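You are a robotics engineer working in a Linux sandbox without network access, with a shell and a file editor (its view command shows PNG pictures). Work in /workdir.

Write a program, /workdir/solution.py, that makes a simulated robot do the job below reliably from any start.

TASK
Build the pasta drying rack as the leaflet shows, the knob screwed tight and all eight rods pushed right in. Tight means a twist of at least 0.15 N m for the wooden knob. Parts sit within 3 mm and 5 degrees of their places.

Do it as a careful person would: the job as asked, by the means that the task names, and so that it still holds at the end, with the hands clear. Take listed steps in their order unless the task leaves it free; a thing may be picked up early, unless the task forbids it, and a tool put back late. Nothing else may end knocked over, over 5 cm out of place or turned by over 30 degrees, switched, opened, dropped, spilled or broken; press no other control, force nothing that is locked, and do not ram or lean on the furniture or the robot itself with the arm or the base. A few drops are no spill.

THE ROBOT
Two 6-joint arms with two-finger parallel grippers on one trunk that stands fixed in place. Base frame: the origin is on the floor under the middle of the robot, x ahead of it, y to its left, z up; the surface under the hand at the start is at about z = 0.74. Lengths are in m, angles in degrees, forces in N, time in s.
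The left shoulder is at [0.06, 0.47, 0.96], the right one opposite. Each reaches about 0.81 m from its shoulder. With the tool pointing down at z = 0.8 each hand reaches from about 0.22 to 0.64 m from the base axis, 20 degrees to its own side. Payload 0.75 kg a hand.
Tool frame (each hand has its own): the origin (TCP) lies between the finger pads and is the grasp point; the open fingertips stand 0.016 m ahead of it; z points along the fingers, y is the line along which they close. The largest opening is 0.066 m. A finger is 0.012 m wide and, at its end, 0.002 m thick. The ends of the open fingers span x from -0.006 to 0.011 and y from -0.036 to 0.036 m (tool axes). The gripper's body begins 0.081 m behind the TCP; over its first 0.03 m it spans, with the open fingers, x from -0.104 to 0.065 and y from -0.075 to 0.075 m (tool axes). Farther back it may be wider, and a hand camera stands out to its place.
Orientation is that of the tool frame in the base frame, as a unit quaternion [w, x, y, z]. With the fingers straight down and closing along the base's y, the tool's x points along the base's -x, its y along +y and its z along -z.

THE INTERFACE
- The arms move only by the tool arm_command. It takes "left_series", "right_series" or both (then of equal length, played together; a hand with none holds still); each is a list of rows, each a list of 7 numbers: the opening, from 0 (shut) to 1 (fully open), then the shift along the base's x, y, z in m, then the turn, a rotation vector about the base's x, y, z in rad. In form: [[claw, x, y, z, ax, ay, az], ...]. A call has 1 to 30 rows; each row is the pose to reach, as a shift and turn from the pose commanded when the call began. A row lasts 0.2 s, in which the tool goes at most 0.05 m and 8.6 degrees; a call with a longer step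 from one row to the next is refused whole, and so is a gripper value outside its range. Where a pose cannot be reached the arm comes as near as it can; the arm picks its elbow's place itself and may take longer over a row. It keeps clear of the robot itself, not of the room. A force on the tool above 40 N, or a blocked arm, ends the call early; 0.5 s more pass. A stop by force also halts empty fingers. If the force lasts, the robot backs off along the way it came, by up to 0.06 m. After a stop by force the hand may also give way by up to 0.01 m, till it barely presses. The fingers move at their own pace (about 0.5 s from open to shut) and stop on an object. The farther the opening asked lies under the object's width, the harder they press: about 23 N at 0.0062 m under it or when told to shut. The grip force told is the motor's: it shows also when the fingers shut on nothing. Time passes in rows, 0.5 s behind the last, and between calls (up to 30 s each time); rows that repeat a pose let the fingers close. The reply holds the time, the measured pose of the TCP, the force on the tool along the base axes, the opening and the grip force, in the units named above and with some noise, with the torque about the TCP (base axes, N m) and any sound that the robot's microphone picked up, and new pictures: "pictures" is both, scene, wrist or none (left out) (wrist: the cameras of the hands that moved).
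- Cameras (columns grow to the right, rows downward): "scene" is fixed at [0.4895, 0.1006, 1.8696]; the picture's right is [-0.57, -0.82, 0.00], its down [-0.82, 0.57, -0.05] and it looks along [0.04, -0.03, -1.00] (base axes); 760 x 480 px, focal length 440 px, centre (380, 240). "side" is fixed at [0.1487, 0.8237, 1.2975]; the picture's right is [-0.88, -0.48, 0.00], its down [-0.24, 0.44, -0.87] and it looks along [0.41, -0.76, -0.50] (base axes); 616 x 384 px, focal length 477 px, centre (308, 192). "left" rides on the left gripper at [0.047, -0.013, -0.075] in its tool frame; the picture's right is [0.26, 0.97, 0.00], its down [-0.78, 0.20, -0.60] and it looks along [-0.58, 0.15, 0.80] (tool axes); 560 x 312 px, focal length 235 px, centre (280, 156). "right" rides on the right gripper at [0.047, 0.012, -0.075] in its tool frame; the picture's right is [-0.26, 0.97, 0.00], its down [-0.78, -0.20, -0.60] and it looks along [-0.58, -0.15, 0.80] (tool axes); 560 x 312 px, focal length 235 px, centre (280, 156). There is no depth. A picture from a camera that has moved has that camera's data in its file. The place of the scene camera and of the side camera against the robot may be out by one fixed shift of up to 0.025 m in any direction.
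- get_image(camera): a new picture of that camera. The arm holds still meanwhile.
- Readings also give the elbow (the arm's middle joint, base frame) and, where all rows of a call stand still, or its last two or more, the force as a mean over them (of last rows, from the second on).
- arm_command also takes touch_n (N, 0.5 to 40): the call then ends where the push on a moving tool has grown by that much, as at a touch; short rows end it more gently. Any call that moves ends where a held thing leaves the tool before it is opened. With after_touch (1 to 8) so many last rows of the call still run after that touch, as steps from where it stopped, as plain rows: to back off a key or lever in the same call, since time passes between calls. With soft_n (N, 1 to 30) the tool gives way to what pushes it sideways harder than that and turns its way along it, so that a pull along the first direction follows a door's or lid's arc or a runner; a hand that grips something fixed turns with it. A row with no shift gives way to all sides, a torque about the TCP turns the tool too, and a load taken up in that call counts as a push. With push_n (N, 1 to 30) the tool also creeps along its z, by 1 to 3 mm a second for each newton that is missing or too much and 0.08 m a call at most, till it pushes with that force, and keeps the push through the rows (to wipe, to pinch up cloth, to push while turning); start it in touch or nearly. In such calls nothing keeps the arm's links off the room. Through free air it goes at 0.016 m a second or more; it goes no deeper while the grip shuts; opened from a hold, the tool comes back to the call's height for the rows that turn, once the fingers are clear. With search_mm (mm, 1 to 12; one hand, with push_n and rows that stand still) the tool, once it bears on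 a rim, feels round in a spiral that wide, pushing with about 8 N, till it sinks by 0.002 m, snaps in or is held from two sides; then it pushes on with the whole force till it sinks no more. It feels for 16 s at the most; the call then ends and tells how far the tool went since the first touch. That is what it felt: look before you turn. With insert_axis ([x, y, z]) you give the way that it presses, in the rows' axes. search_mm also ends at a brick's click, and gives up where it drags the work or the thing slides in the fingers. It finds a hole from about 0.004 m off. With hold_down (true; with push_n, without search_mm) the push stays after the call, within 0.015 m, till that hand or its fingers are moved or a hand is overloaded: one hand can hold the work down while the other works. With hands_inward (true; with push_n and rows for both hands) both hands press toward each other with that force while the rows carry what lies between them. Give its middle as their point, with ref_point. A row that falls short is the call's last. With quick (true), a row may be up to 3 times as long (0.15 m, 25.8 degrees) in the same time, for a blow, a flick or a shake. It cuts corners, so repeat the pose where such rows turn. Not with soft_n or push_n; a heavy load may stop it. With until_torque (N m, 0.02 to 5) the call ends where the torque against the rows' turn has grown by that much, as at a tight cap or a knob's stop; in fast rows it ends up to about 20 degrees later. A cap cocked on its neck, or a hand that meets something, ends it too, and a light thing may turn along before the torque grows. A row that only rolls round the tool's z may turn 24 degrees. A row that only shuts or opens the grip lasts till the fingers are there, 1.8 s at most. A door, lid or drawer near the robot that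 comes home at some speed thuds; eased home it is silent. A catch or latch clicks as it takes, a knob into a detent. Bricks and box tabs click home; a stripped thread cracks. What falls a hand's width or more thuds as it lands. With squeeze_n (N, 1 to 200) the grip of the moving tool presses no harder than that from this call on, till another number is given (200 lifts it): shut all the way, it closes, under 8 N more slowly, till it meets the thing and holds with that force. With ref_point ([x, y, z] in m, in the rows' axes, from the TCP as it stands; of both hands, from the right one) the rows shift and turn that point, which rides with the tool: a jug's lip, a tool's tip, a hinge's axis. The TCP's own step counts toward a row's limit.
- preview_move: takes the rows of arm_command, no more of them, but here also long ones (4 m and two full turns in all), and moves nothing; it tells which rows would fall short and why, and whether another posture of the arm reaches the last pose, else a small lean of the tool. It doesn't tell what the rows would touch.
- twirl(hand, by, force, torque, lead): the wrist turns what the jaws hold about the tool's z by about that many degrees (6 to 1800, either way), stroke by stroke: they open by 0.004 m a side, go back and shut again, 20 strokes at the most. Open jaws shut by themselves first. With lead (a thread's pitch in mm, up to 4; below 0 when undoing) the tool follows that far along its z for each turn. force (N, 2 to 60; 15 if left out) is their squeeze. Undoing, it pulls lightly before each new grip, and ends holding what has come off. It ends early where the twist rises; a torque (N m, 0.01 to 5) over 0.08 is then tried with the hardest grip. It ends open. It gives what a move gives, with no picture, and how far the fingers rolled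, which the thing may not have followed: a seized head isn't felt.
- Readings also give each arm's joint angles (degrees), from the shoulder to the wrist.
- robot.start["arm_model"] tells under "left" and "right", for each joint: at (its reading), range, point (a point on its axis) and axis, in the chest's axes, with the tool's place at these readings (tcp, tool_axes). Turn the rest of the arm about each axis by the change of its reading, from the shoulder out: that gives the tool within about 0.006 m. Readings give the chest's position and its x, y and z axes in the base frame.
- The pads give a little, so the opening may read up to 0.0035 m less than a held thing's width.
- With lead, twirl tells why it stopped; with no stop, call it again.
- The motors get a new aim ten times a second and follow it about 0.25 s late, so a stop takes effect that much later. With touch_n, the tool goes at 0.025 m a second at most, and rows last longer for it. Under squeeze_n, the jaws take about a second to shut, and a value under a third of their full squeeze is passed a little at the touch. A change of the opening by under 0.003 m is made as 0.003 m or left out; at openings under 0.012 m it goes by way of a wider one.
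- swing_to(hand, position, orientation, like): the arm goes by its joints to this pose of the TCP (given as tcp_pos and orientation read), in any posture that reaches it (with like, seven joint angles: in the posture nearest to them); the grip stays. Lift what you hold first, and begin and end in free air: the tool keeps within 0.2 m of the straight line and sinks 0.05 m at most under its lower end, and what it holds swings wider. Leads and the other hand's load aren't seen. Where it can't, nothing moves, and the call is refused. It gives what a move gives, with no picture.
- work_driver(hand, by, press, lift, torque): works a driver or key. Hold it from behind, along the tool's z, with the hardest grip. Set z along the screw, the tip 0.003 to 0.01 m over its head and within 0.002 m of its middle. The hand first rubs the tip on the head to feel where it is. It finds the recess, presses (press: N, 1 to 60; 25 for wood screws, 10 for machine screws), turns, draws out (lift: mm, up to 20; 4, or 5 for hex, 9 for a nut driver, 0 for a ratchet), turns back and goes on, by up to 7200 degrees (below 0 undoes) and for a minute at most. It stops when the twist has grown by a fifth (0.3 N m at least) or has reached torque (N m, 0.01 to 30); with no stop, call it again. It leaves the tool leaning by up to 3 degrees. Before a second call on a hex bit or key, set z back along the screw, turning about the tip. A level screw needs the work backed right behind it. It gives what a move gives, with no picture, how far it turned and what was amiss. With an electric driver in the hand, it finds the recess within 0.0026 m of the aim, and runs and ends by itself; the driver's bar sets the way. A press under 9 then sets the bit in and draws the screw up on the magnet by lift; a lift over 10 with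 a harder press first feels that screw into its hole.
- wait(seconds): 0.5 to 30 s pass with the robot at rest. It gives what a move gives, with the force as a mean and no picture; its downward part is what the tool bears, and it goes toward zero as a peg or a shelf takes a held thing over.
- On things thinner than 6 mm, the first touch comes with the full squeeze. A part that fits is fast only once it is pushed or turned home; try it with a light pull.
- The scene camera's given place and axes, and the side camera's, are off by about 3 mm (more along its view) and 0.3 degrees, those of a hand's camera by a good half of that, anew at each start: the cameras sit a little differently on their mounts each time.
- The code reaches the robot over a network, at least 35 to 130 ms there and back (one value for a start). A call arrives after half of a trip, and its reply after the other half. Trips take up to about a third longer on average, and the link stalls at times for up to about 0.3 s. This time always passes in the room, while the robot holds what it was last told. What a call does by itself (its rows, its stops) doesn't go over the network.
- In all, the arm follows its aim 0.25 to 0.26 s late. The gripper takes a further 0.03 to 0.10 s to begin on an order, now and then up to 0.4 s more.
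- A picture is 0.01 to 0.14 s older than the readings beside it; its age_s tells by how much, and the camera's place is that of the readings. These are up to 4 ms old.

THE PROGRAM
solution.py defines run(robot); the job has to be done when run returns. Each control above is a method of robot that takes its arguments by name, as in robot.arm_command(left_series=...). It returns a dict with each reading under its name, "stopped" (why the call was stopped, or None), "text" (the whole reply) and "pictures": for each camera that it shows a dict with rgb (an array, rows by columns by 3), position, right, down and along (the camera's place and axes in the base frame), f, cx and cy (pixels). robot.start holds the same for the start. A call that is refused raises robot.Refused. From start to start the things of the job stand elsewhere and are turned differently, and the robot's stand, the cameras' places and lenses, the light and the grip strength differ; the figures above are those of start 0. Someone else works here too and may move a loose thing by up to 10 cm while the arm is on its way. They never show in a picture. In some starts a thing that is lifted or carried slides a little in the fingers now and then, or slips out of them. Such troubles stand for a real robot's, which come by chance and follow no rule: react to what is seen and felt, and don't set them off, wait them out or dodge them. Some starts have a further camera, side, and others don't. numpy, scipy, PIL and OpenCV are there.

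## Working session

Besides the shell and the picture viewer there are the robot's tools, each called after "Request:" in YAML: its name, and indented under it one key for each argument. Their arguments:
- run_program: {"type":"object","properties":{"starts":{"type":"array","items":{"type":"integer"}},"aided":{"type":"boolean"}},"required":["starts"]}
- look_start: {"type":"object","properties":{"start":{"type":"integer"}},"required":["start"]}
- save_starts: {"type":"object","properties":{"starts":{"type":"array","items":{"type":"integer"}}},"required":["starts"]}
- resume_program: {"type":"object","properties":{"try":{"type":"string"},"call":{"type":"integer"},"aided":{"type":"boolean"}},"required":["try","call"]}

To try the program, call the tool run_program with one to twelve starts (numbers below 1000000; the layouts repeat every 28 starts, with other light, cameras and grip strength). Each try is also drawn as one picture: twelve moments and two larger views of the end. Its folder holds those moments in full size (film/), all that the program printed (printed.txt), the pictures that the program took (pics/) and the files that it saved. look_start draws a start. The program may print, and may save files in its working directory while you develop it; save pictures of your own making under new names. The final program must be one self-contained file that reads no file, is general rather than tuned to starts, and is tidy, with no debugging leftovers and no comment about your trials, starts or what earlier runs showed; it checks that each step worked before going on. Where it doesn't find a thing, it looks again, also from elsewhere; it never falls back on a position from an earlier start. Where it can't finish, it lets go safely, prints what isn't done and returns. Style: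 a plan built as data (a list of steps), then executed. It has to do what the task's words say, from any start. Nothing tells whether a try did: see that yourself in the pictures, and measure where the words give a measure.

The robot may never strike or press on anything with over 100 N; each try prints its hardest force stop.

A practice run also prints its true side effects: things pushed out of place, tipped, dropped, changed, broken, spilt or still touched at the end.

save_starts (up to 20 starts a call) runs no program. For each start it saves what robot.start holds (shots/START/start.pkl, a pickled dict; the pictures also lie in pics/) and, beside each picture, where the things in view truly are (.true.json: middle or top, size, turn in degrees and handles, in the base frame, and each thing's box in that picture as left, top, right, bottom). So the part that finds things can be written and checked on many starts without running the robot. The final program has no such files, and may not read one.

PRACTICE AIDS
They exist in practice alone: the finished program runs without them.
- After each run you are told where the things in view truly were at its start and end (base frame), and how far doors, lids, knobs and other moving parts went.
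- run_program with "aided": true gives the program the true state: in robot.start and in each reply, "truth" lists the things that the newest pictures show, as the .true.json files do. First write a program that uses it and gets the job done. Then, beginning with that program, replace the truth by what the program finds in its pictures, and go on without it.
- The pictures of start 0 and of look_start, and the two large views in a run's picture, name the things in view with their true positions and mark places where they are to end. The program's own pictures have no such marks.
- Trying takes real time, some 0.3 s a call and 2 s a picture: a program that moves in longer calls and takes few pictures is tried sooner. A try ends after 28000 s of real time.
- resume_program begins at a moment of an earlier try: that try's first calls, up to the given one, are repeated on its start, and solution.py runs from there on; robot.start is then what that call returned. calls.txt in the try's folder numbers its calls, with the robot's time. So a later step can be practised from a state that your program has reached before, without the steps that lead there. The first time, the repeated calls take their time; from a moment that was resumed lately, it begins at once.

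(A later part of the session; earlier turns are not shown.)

```bash
cd /workdir; ls; ls dev dev/src; wc -l dev/src/*
```

```text
dev
pics
runs
shots
solution.py
start0
dev:
ax.py
ax115.pkl
ax119.pkl
ax2.py
cal0.pkl
cal0.py
cal1.py
cal2.pkl
cal2.py
col.py
common.py
creep.py
devlog.py
dims.py
drags.py
dry.py
e1.py
e10.py
e11.py
e12.py
e13.py
e14.py
e15.py
e16.py
e17.py
e18.py
e19.py
e2.py
e3.py
e4.py
e5.py
e6.py
e7.py
e8.py
e9.py
e_1.py
e_2.py
e_3.py
ed1.py
entry.py
fing.pkl
fing.py
fing2.py
fits.py
fr.py
fr2.pkl
fr2.py
full.py
ins.py
kin0.py
load.py
mk.py
mont.py
notes.py
notes.txt
parts.py
pics.py
posts.pkl
rect.py
rods.py
slid.py
src
src_033
src_ctx4
src_ctx6
src_ctx8
src_ctx9
sub.py
sv.py
sv2.py
t1.py
t10.py
t11.py
t12.py
t13.py
t14.py
t15.py
t16.py
t17.py
t18.py
t19.py
t2.py
t20.py
t21.py
t3.py
t30.py
t31.py
t32.py
t4.py
t5.py
t6.py
t7.py
t8.py
t9.py
tab.py
v0.py
zoom.py

dev/src:
00_base.py
10_arm.py
20_shapes.py
30_fit.py
35_space.py
40_world.py
45_search.py
50_calibrate.py
55_lookout.py
60_hands.py
65_join.py
70_rack.py
90_run.py
   116 dev/src/00_base.py
   250 dev/src/10_arm.py
   154 dev/src/20_shapes.py
   267 dev/src/30_fit.py
   173 dev/src/35_space.py
   249 dev/src/40_world.py
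   135 dev/src/45_search.py
   114 dev/src/50_calibrate.py
   121 dev/src/55_lookout.py
   251 dev/src/60_hands.py
   367 dev/src/65_join.py
   257 dev/src/70_rack.py
     4 dev/src/90_run.py
  2458 total
```

```bash
cd /workdir; cat dev/src/65_join.py
```

```text
# ---------------------------------------------------------------- taking things and putting them together

ALIGNED = 0.0008
SEATED = 0.0015
PECKS = np.array([(0, 0), (1.2, 0), (-1.2, 0), (0, 0.8), (0, -0.8)]) / 1000
SHORTFALLS = {"rod": 0.002, "knob": 0.003}


class Hands:
    """Picking, putting down and joining, each under the cameras' eyes."""

    def __init__(self, world):
        self.world, self.planner = world, Planner(world)

    def holds(self, arm, thing):
        return abs(arm.opening - WIDTHS[thing.kind] + 0.001) < 0.004

    def take(self, arm, thing, grasp, witnesses=()):
        """Closes the fingers on the thing."""
        world = self.world
        arm.set_opening(open_for(thing))
        if not world.space(arm, [thing]).rate(pick_tools(thing, grasp), 0):
            world.park(world.other(arm))
        beside = [rod for rod in world.all("rod") if thing.kind == "rod" and rod is not thing and not rod.missing
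                  and rod.carrier is thing.carrier and norm(rod.pose.p - thing.pose.p) < 0.15]
        for back in (STAND_OFF, 0.028, 0):
            rated = world.space(arm, [thing]).rate(pick_tools(thing, grasp), -0.003)
            if not rated:
                raise Trouble(f"the fingers have no room at the {thing.name}")
            if back == STAND_OFF:
                world.travel(arm, rated[1][0])
            else:
                arm.settle(before(thing, thing.pose @ grasp, back), 0.003 if back else 0.0013, tries=2 if back else 3)
            views = [world.look(arm.name)]
            if world.see(views, [thing], [*beside, *witnesses], (1.5, 4) if back else (0.7,)):
                if back and thing.kind == "rod" and thing.carrier is None:
                    world.find_ends(views, thing)
            elif back == STAND_OFF:
                thing.missing = thing.carrier is None
                raise Trouble(f"the {thing.name} is not where it was")
        if abs(arm.pose.local((thing.pose @ grasp).p)[1]) > 0.0018:
            arm.settle(thing.pose @ grasp, 0.0013, tries=2)
        arm.set_opening(0)
        note("closed", thing.name, round(arm.opening * 1e3, 1), arm.read("gripper_force"), arm.pose.local((thing.pose @ grasp).p) * 1e3, truth_of(world, thing.name))
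        if not self.holds(arm, thing):
            arm.set_opening(open_for(thing))
            raise Trouble(f"the fingers did not close on the {thing.name}")
        thing.hand_over(arm)
        thing.place = squared(thing.kind, thing.place)

    def pick(self, arm, thing, grasp):
        self.take(arm, thing, grasp)
        arm.glide(arm.target.shifted(0.05 * UP), 0.006)
        self.world.see([self.world.look(arm.name)], [thing])

    def let_go(self, arm, thing, carrier=None, seat=None):
        arm.set_opening(open_for(thing))
        thing.hand_over(carrier, seat)
        arm.glide(backed(arm.target, 0.042), 0.008)

    def put_down(self, arm, thing, near, shunned=(), suits=lambda place: True):
        """Sets the held thing on a free place of the table."""
        world, grasp = self.world, thing.place.inv()
        space = world.space(arm, [thing], open_for(thing), other_at=[])
        for place in self.planner.free_places(thing, near, shunned)[:150]:
            seats = [Pose(place.p, rz(angle * DEG) @ place.R) @ flip for flip in symmetries(thing.kind)
                     for angle in ([0] if thing.kind in ("post", "rod") else range(0, 360, 45))]
            drop = 0.009 if thing.kind == "rod" and place.p[2] < TABLE + 0.013 else 0.0
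            joint = Joint(Thing("foot", Pose(drop * UP)), seats, place.p, -UP, 0.01)
            seated = self.planner.seat(space, joint, grasp, 6, 0.0005)
            if seated and suits(seated[1]):
                world.travel(arm, seated[2][0])
                arm.glide(joint.tool(seated[1], grasp, 0.002), 0.005)
                arm.press(arm.target, -3 * UP)
                self.let_go(arm, thing)
                thing.place, thing.tumbled = seated[1], thing.kind in ("post", "rod")
                return
        raise Trouble(f"there is no place to put the {thing.name} down")

    def pull(self, arm, thing, points):
        """Moves the hooked fingers through the points, but no farther than the thing comes along."""
        _, down, pull = HOOKING[thing.kind]
        arm.press(arm.target, -down * UP)
        for last, point in zip(points, points[1:]):
            arm.press(hook_tool(arm, thing, point), pull * unit(point - last) - down * UP, 0.005)
            lag = arm.pose.p - arm.target.p
            note("dragged", point, lag * 1e3, truth_of(self.world, thing.name))
            if norm(lag) > 0.028 or lag[2] < -0.007:
                break

    def drag(self, thing, points, arm, first):
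        """Slides a thing through the points, with the shut fingertips in its hole."""
        world = self.world
        world.park(world.other(arm))
        arm.set_opening(FULL_OPENING)
        world.travel(arm, first)
        if not world.see([world.look(arm.name)], [thing], wides=(2, 5)) or level_distance(thing.pose.p, points[0]) > 0.015:
            thing.missing = True
            raise Trouble(f"the {thing.name} is not where it was")
        arm.set_opening(0)
        tool = hook_tool(arm, thing, thing.pose.p) or hook_tool(arm, thing, points[0])
        arm.settle(tool.shifted(0.018 * UP), 0.001, -UP)
        try:
            arm.press(tool)
            if world.see([world.look(arm.name)], [thing], wides=(2, 5)):
                self.pull(arm, thing, points)
        finally:
            thing.place = Pose(arm.pose((0, 0, 0.019)) * (1, 1, 0) + thing.pose.p[2] * UP, thing.pose.R)
            arm.press(arm.pose)
            arm.glide(before(thing, arm.pose, 0.07))
            arm.set_opening(FULL_OPENING)
        thing.missing = not world.see([world.look(arm.name)], [thing], wides=(5, 15))
        if thing.missing:
            raise Trouble(f"the {thing.name} did not come along")

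    def draw_near(self, thing):
        """Slides a hub that is too far off to be gripped to where it can be."""
        world, planner, pose = self.world, self.planner, thing.pose
        others = stacked([box for other in world.things.values() if other is not thing for box in placed(other.pose, other.shape.bulk)])
        room = min(0.018, gaps_between(stacked(placed(pose, thing.shape.bulk)), others).min() - 0.003)
        for length, angle, arm in itertools.product((0.06, 0.09, 0.13), (0, 20, -20, 40, -40, 60, -60), world.arms.values()):
            way = rz(angle * DEG) @ unit((arm.chain.shoulder - pose.p) * (1, 1, 0))
            points = np.linspace(pose.p, pose.p + length * way, 4)
            swept = stacked([box for point in points[1:] for box in placed(Pose(point, pose.R), thing.shape.bulk)])
            how = gaps_between(swept, others).min() > room and planner.drag(thing, points)
            if how and planner.grasp_at(thing, Pose(points[-1], pose.R), None, [arm], 3.0):
                return self.drag(thing, points, *how)
        raise Trouble(f"the {thing.name} is out of reach")

    def shift(self, thing, near, shunned=(), suits=lambda place: True):
        """Moves a loose thing to another place on the table."""
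        choice = self.planner.grasp(thing, None, self.world.arms.values())
        if choice:
            self.pick(choice[1], thing, choice[2])
            self.put_down(choice[1], thing, near, shunned, suits)
        elif thing.kind in HOOKING:
            self.draw_near(thing)
        else:
            raise Trouble(f"the {thing.name} is out of reach")

    def watch(self, arm, thing, joint, wides=(1.0, 4.0)):
        """Updates the thing and its joint from both hands' cameras; gives the views if both were seen."""
        world = self.world
        for _ in range(2):
            views = [world.look(each.name) for each in (arm, world.other(arm))]
            if world.see(views, [thing, joint.witnesses[0]], joint.witnesses[1:], wides):
                return views
        return []

    def post_hands(self, arm, joint, shown, postures):
        """Sends the arm to the last of its postures, and the other hand to where it sees the joint and each
        (shape, pose, spot) while the arm is in the first."""
        world, watcher, witness = self.world, self.world.other(arm), joint.witnesses[0]
        watcher.set_opening(FULL_OPENING)
        for _ in range(2):
            q = self.planner.vantage(watcher, joint, [*shown, (witness.shape, witness.pose, joint.opening)], postures + [arm.aim])
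            if q is None:
                world.park(watcher)
            else:
                world.travel(watcher, q)
            posted = watcher.aim
            world.travel(arm, postures[-1])
            if watcher.aim is posted:
                break

    def present(self, arm, thing, joint):
        """Brings the held thing near its joint, and the other hand to watch; gives its seat."""
        world, grasp = self.world, thing.place.inv()
        seated = self.planner.seat(world.space(arm, [thing], open_for(thing), other_at=[]), joint, grasp, least=-0.003)
        if not seated:
            self.put_down(arm, thing, thing.pose.p)
            raise Trouble(f"the {thing.name} has to be held in another way")
        _, seat, chain = seated
        near = joint.tool(seat, grasp, joint.depth + 0.004)
        spots = [joint.opening] + [joint.opening - ROD_LENGTH * joint.inward] * joint.level
        self.post_hands(arm, joint, [(thing.shape, near @ thing.place, spot) for spot in spots], [arm.solve(near), *chain[::-1]])
        return seat

    def align(self, arm, thing, joint, seat, offset):
        """Brings the held thing's tip to just before the mouth; gives the joint as it will lie under the push."""
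        for look in range(4):
            views = self.watch(arm, thing, joint, (1, 4, 9))
            if not views:
                raise Trouble(f"the {thing.name} and its place are not both to be seen")
            if joint.level and look == 0:
                self.world.find_ends(views, thing)
            course = joint.course(offset)
            short, aside, slant = course.misfit(thing, seat)
            note("misfit", round((short - course.depth) * 1e3, 1), round(aside * 1e3, 1), round(slant / DEG, 1), round(joint.misfit(thing, seat)[0] * 1e3), truth_of(self.world, thing.name), truth_of(self.world, "post"))
            if short < course.depth + 0.008 and aside < ALIGNED * (1 + look / 4) and slant < 1.2 * DEG:
                break
            gap = 0.004 if aside < 0.009 and slant < 6 * DEG else 0.02
            arm.settle(course.tool(seat, thing.place.inv(), course.depth + gap), ALIGNED, course.inward, thing.place(joint.tip(seat)), 3)
        return course

    def lower(self, arm, thing, joint, seat):
        """Lowers the thing a little way in, feeling round if it bears on the rim; tells whether it went in."""
        reach = min(joint.depth, 0.008)
        aim = joint.tool(seat, thing.place.inv(), joint.depth - reach)
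        arm.press(aim, pace=0.002)
        for step in range(1, 7):
            short, aside, slant = joint.misfit(thing, seat)
            note("enter", step, True, round((short - joint.depth) * 1e3, 1), round(aside * 1e3, 1), round(slant / DEG, 1), truth_of(self.world, thing.name))
            if short < joint.depth - reach / 2 and aside < 0.004:
                arm.press(aim, -4 * UP)
                seen = self.watch(arm, thing, joint, (2.0, 5.0))
                short, aside, slant = joint.misfit(thing, seat)
                note("entered", bool(seen), round((short - joint.depth) * 1e3, 1), round(aside * 1e3, 1), round(slant / DEG, 1), truth_of(self.world, thing.name))
                return bool(seen) and short < joint.depth - reach / 2 and slant < (4 + self.planner.whim) * DEG
            if aside > 0.003:
                break
            side = 0.001 * (step > 1) * rz(step * 2.4)[:, 0]
            arm.press(aim.swung(joint.opening, (2, -2, 0)[step % 3] * DEG * UP).shifted(side), -3 * UP, 0.002)
        return False

    def press_down(self, arm, thing, joint, seat):
        """Pushes the entered thing down to the end of its way."""
        home = joint.tool(seat, thing.place.inv())
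        arm.press(home)
        for force, twist in ((5, 0), (9, 1.5), (13, -1.5)):
            arm.press(home.swung(joint.opening, twist * DEG * UP), -force * UP)
            note("pushed", force, np.array(joint.misfit(thing, seat)) * (1e3, 1e3, 1 / DEG), truth_of(self.world, thing.name))
            if joint.misfit(thing, seat)[0] < SEATED or thing.kind == "knob":
                break
        arm.press(arm.pose)

    def feed(self, arm, rod, joint, seat, course):
        """Pushes the rod's tip past the mouth, never so far that the foot tips much; tells whether it went in."""
        rod.entered, short, aside = True, joint.depth - 0.005, np.zeros(3)
        for step in range(3):
            arm.press(course.tool(seat, rod.place.inv(), short).shifted(aside), pace=0.002)
            if not self.watch(arm, rod, joint, (2.0, 4.0)):
                break
            miss = rod.pose(joint.tip(seat)) - joint.opening
            note("enter", step, True, round(-miss @ joint.inward * 1e3, 1), round(norm(np.cross(miss, joint.inward)) * 1e3, 1), round(miss[2] * 1e3, 1), round(joint.beyond(course) * 1e3, 1), truth_of(self.world, rod.name), truth_of(self.world, "post"))
            if norm(np.cross(miss, joint.inward)) > 0.006:
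                break
            if miss @ joint.inward > 0.003:
                return True
            if miss @ joint.inward < -0.001 and joint.beyond(course) > 0:
                rod.place = rod.place.shifted(-(miss @ joint.inward) * joint.inward @ arm.pose.R)
                return False
            aside = aside - miss + joint.inward * (miss @ joint.inward)
            short -= np.clip(0.004 - joint.beyond(course), 0, 0.004)
        return False

    def push_in(self, arm, rod, joint, seat, course, upright):
        """Pushes the rod to the bottom of its hole and lets the post come back upright; tells whether it was in the hole."""
        rod.entered, beyond, across = True, 0.002, np.cross(UP, course.inward)
        for pitch in (0, 1.5, -1.5, 0):
            arm.press(course.tool(seat, rod.place.inv(), -beyond).swung(course.carrier.pose(joint.mouth), pitch * DEG * across), pace=0.002)
            self.watch(arm, rod, joint, (2.0, 4.0))
            note("pushed", np.array(joint.misfit(rod, seat)) * (1e3, 1e3, 1 / DEG), round(joint.beyond(course) * 1e3, 1), truth_of(self.world, rod.name), truth_of(self.world, "post"))
            if joint.misfit(rod, seat)[0] < 0.0008 and joint.beyond(course) > -0.001:
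                break
            beyond += np.clip(0.002 - joint.beyond(course), 0, 0.004)
        if joint.misfit(rod, seat)[0] > 0.008:
            return False
        hub = upright.towards(course.carrier.pose, 0.45)
        arm.press((hub @ seat @ rod.place.inv()).swung(hub(joint.mouth), -DEG * across), pace=0.0015)
        return True

    def push_home(self, arm, thing, joint, seat, course, upright):
        if joint.level:
            return self.push_in(arm, thing, joint, seat, course, upright)
        self.press_down(arm, thing, joint, seat)
        return True

    def release(self, arm, thing, joint, seat):
        self.let_go(arm, thing, joint.carrier, seat)
        thing.place = seat

    def insert(self, arm, thing, joint):
        seat = self.present(arm, thing, joint)
        for peck in PECKS:
            course, upright = self.align(arm, thing, joint, seat, peck * (1 + self.planner.whim) + (0.0005, 0)), joint.carrier.pose
            inside = False
            with contextlib.suppress(Trouble):
                inside = self.feed(arm, thing, joint, seat, course) if joint.level else self.lower(arm, thing, joint, seat)
                inside = inside and self.push_home(arm, thing, joint, seat, course, upright)
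            if inside or not self.holds(arm, thing):
                return self.release(arm, thing, joint, seat)
            arm.press(arm.target.shifted((course.misfit(thing, seat)[0] - course.depth - 0.022) * course.inward))
            thing.entered = False
        raise Trouble(f"the {thing.name} does not go in")

    def measure(self, thing, joint, arm, allowed):
        """How far a joined thing is short of home, or None if it is not there, and whether that is clear to see.

        Unless it is seen to be within the allowed shortfall, it is looked at again from elsewhere.
        """
        world, views, short, clear = self.world, [], None, False
        for watcher in [None] + sorted(world.arms.values(), key=lambda each: norm(each.chain.shoulder - thing.pose.p)):
            if watcher:
                arm = world.other(watcher)
                world.park(arm)
                spot = thing.pose.p - joint.inward * ROD_LENGTH / 2 if joint.level else joint.opening
                self.post_hands(arm, joint, [(thing.shape, thing.pose, spot)], [arm.aim])
            new = [world.look(each.name) for each in ([watcher] if watcher else [arm, world.other(arm)])]
            if world.see(new + views, [thing, joint.witnesses[0]], joint.witnesses[1:], (2.0, 6.0)):
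                views = new + views
                clear = not joint.level or world.gauge(new, thing) or world.gauge(views, thing)
                short = joint.misfit(thing, thing.seat)[0]
                note("shortfall", thing.name, np.array(joint.misfit(thing, thing.seat)) * (1e3, 1e3, 1 / DEG), clear, truth_of(self.world, thing.name), truth_of(self.world, joint.carrier.name))
                if clear and short < allowed:
                    break
        return short, clear

    def reseat(self, thing, joint):
        """Takes hold of a joined thing again and pushes it home."""
        seat, arms, joint = thing.seat, self.world.arms.values(), copy.copy(joint)
        joint.seats = [seat]
        choice = self.planner.grasp(thing, joint, arms, 8.0) or self.planner.grasp(thing, None, arms)
        if not choice:
            raise Trouble(f"the {thing.name} cannot be reached to push it home")
        _, arm, grasp = choice
        chain = self.world.space(arm, [thing], open_for(thing), other_at=[]).rate(pick_tools(thing, grasp), -0.003)[1]
        arm.set_opening(open_for(thing))
        self.post_hands(arm, joint, [(thing.shape, thing.pose, joint.opening)], chain[::-1])
        self.take(arm, thing, grasp, joint.witnesses)
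        try:
            self.push_home(arm, thing, joint, seat, joint.course(), joint.carrier.pose)
        finally:
            self.release(arm, thing, joint, seat)
        return arm

    def confirm(self, thing, joint, arm):
        """Makes sure that the joined thing is there and home."""
        for pushes in range(3):
            doubts = pushes + self.planner.whim
            allowed = SHORTFALLS.get(thing.kind, SEATED) + 0.0004 * min(doubts, 3)
            short, clear = self.measure(thing, joint, arm, allowed)
            if short is None or short > joint.depth - 0.001:
                thing.lose()
                raise Trouble(f"the {thing.name} is not in its place")
            if short < allowed and (clear or doubts):
                return
            arm = self.reseat(thing, joint)
        raise Trouble(f"the {thing.name} does not go right home")

    def fetch(self, things, joint, arms):
        """Picks up one of the things in a grasp that suits the joint, after moving it to a better place if need be."""
        planner, long = self.planner, things[0].kind in ("post", "rod")
        for limit in np.array([9.0, 16.0, 30.0, 30.0][long:]) + 2 * planner.whim:
            for thing in things:
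                choice = planner.grasp(thing, joint, arms, 5.0) or planner.grasp(thing, joint, self.world.arms.values(), limit)
                if choice:
                    note("fetch", thing.name, round(float(choice[0]), 1), choice[1].name, choice[2].p * 1e3, round(180 - (thing.pose @ choice[2]).lean / DEG))
                    self.pick(choice[1], thing, choice[2])
                    return thing
            thing = things[planner.random.integers(min(len(things), 2))]
            if limit >= 30 or not long:
                note("shift", thing.name)
                self.shift(thing, joint.carrier.pose.p * (1, 0.5, 0) + (0.12, 0, TABLE),
                           suits=lambda place: planner.grasp_at(thing, place, joint, arms, 16.0))
        raise Trouble(f"the {thing.name} cannot be held in a way that suits its place")

    def join(self, things, joint, arms):
        """Puts one of the things into the joint, or goes on with one that is held or there."""
        thing = next((thing for thing in things if thing.carrier is not None), None) or self.fetch(things, joint, arms)
        arm = thing.arm
        if arm:
            checkpoint(self.world, thing.name + " picked")
            self.insert(arm, thing, joint)
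        self.confirm(thing, joint, arm or self.world.nearest_arm(thing.pose.p))
```

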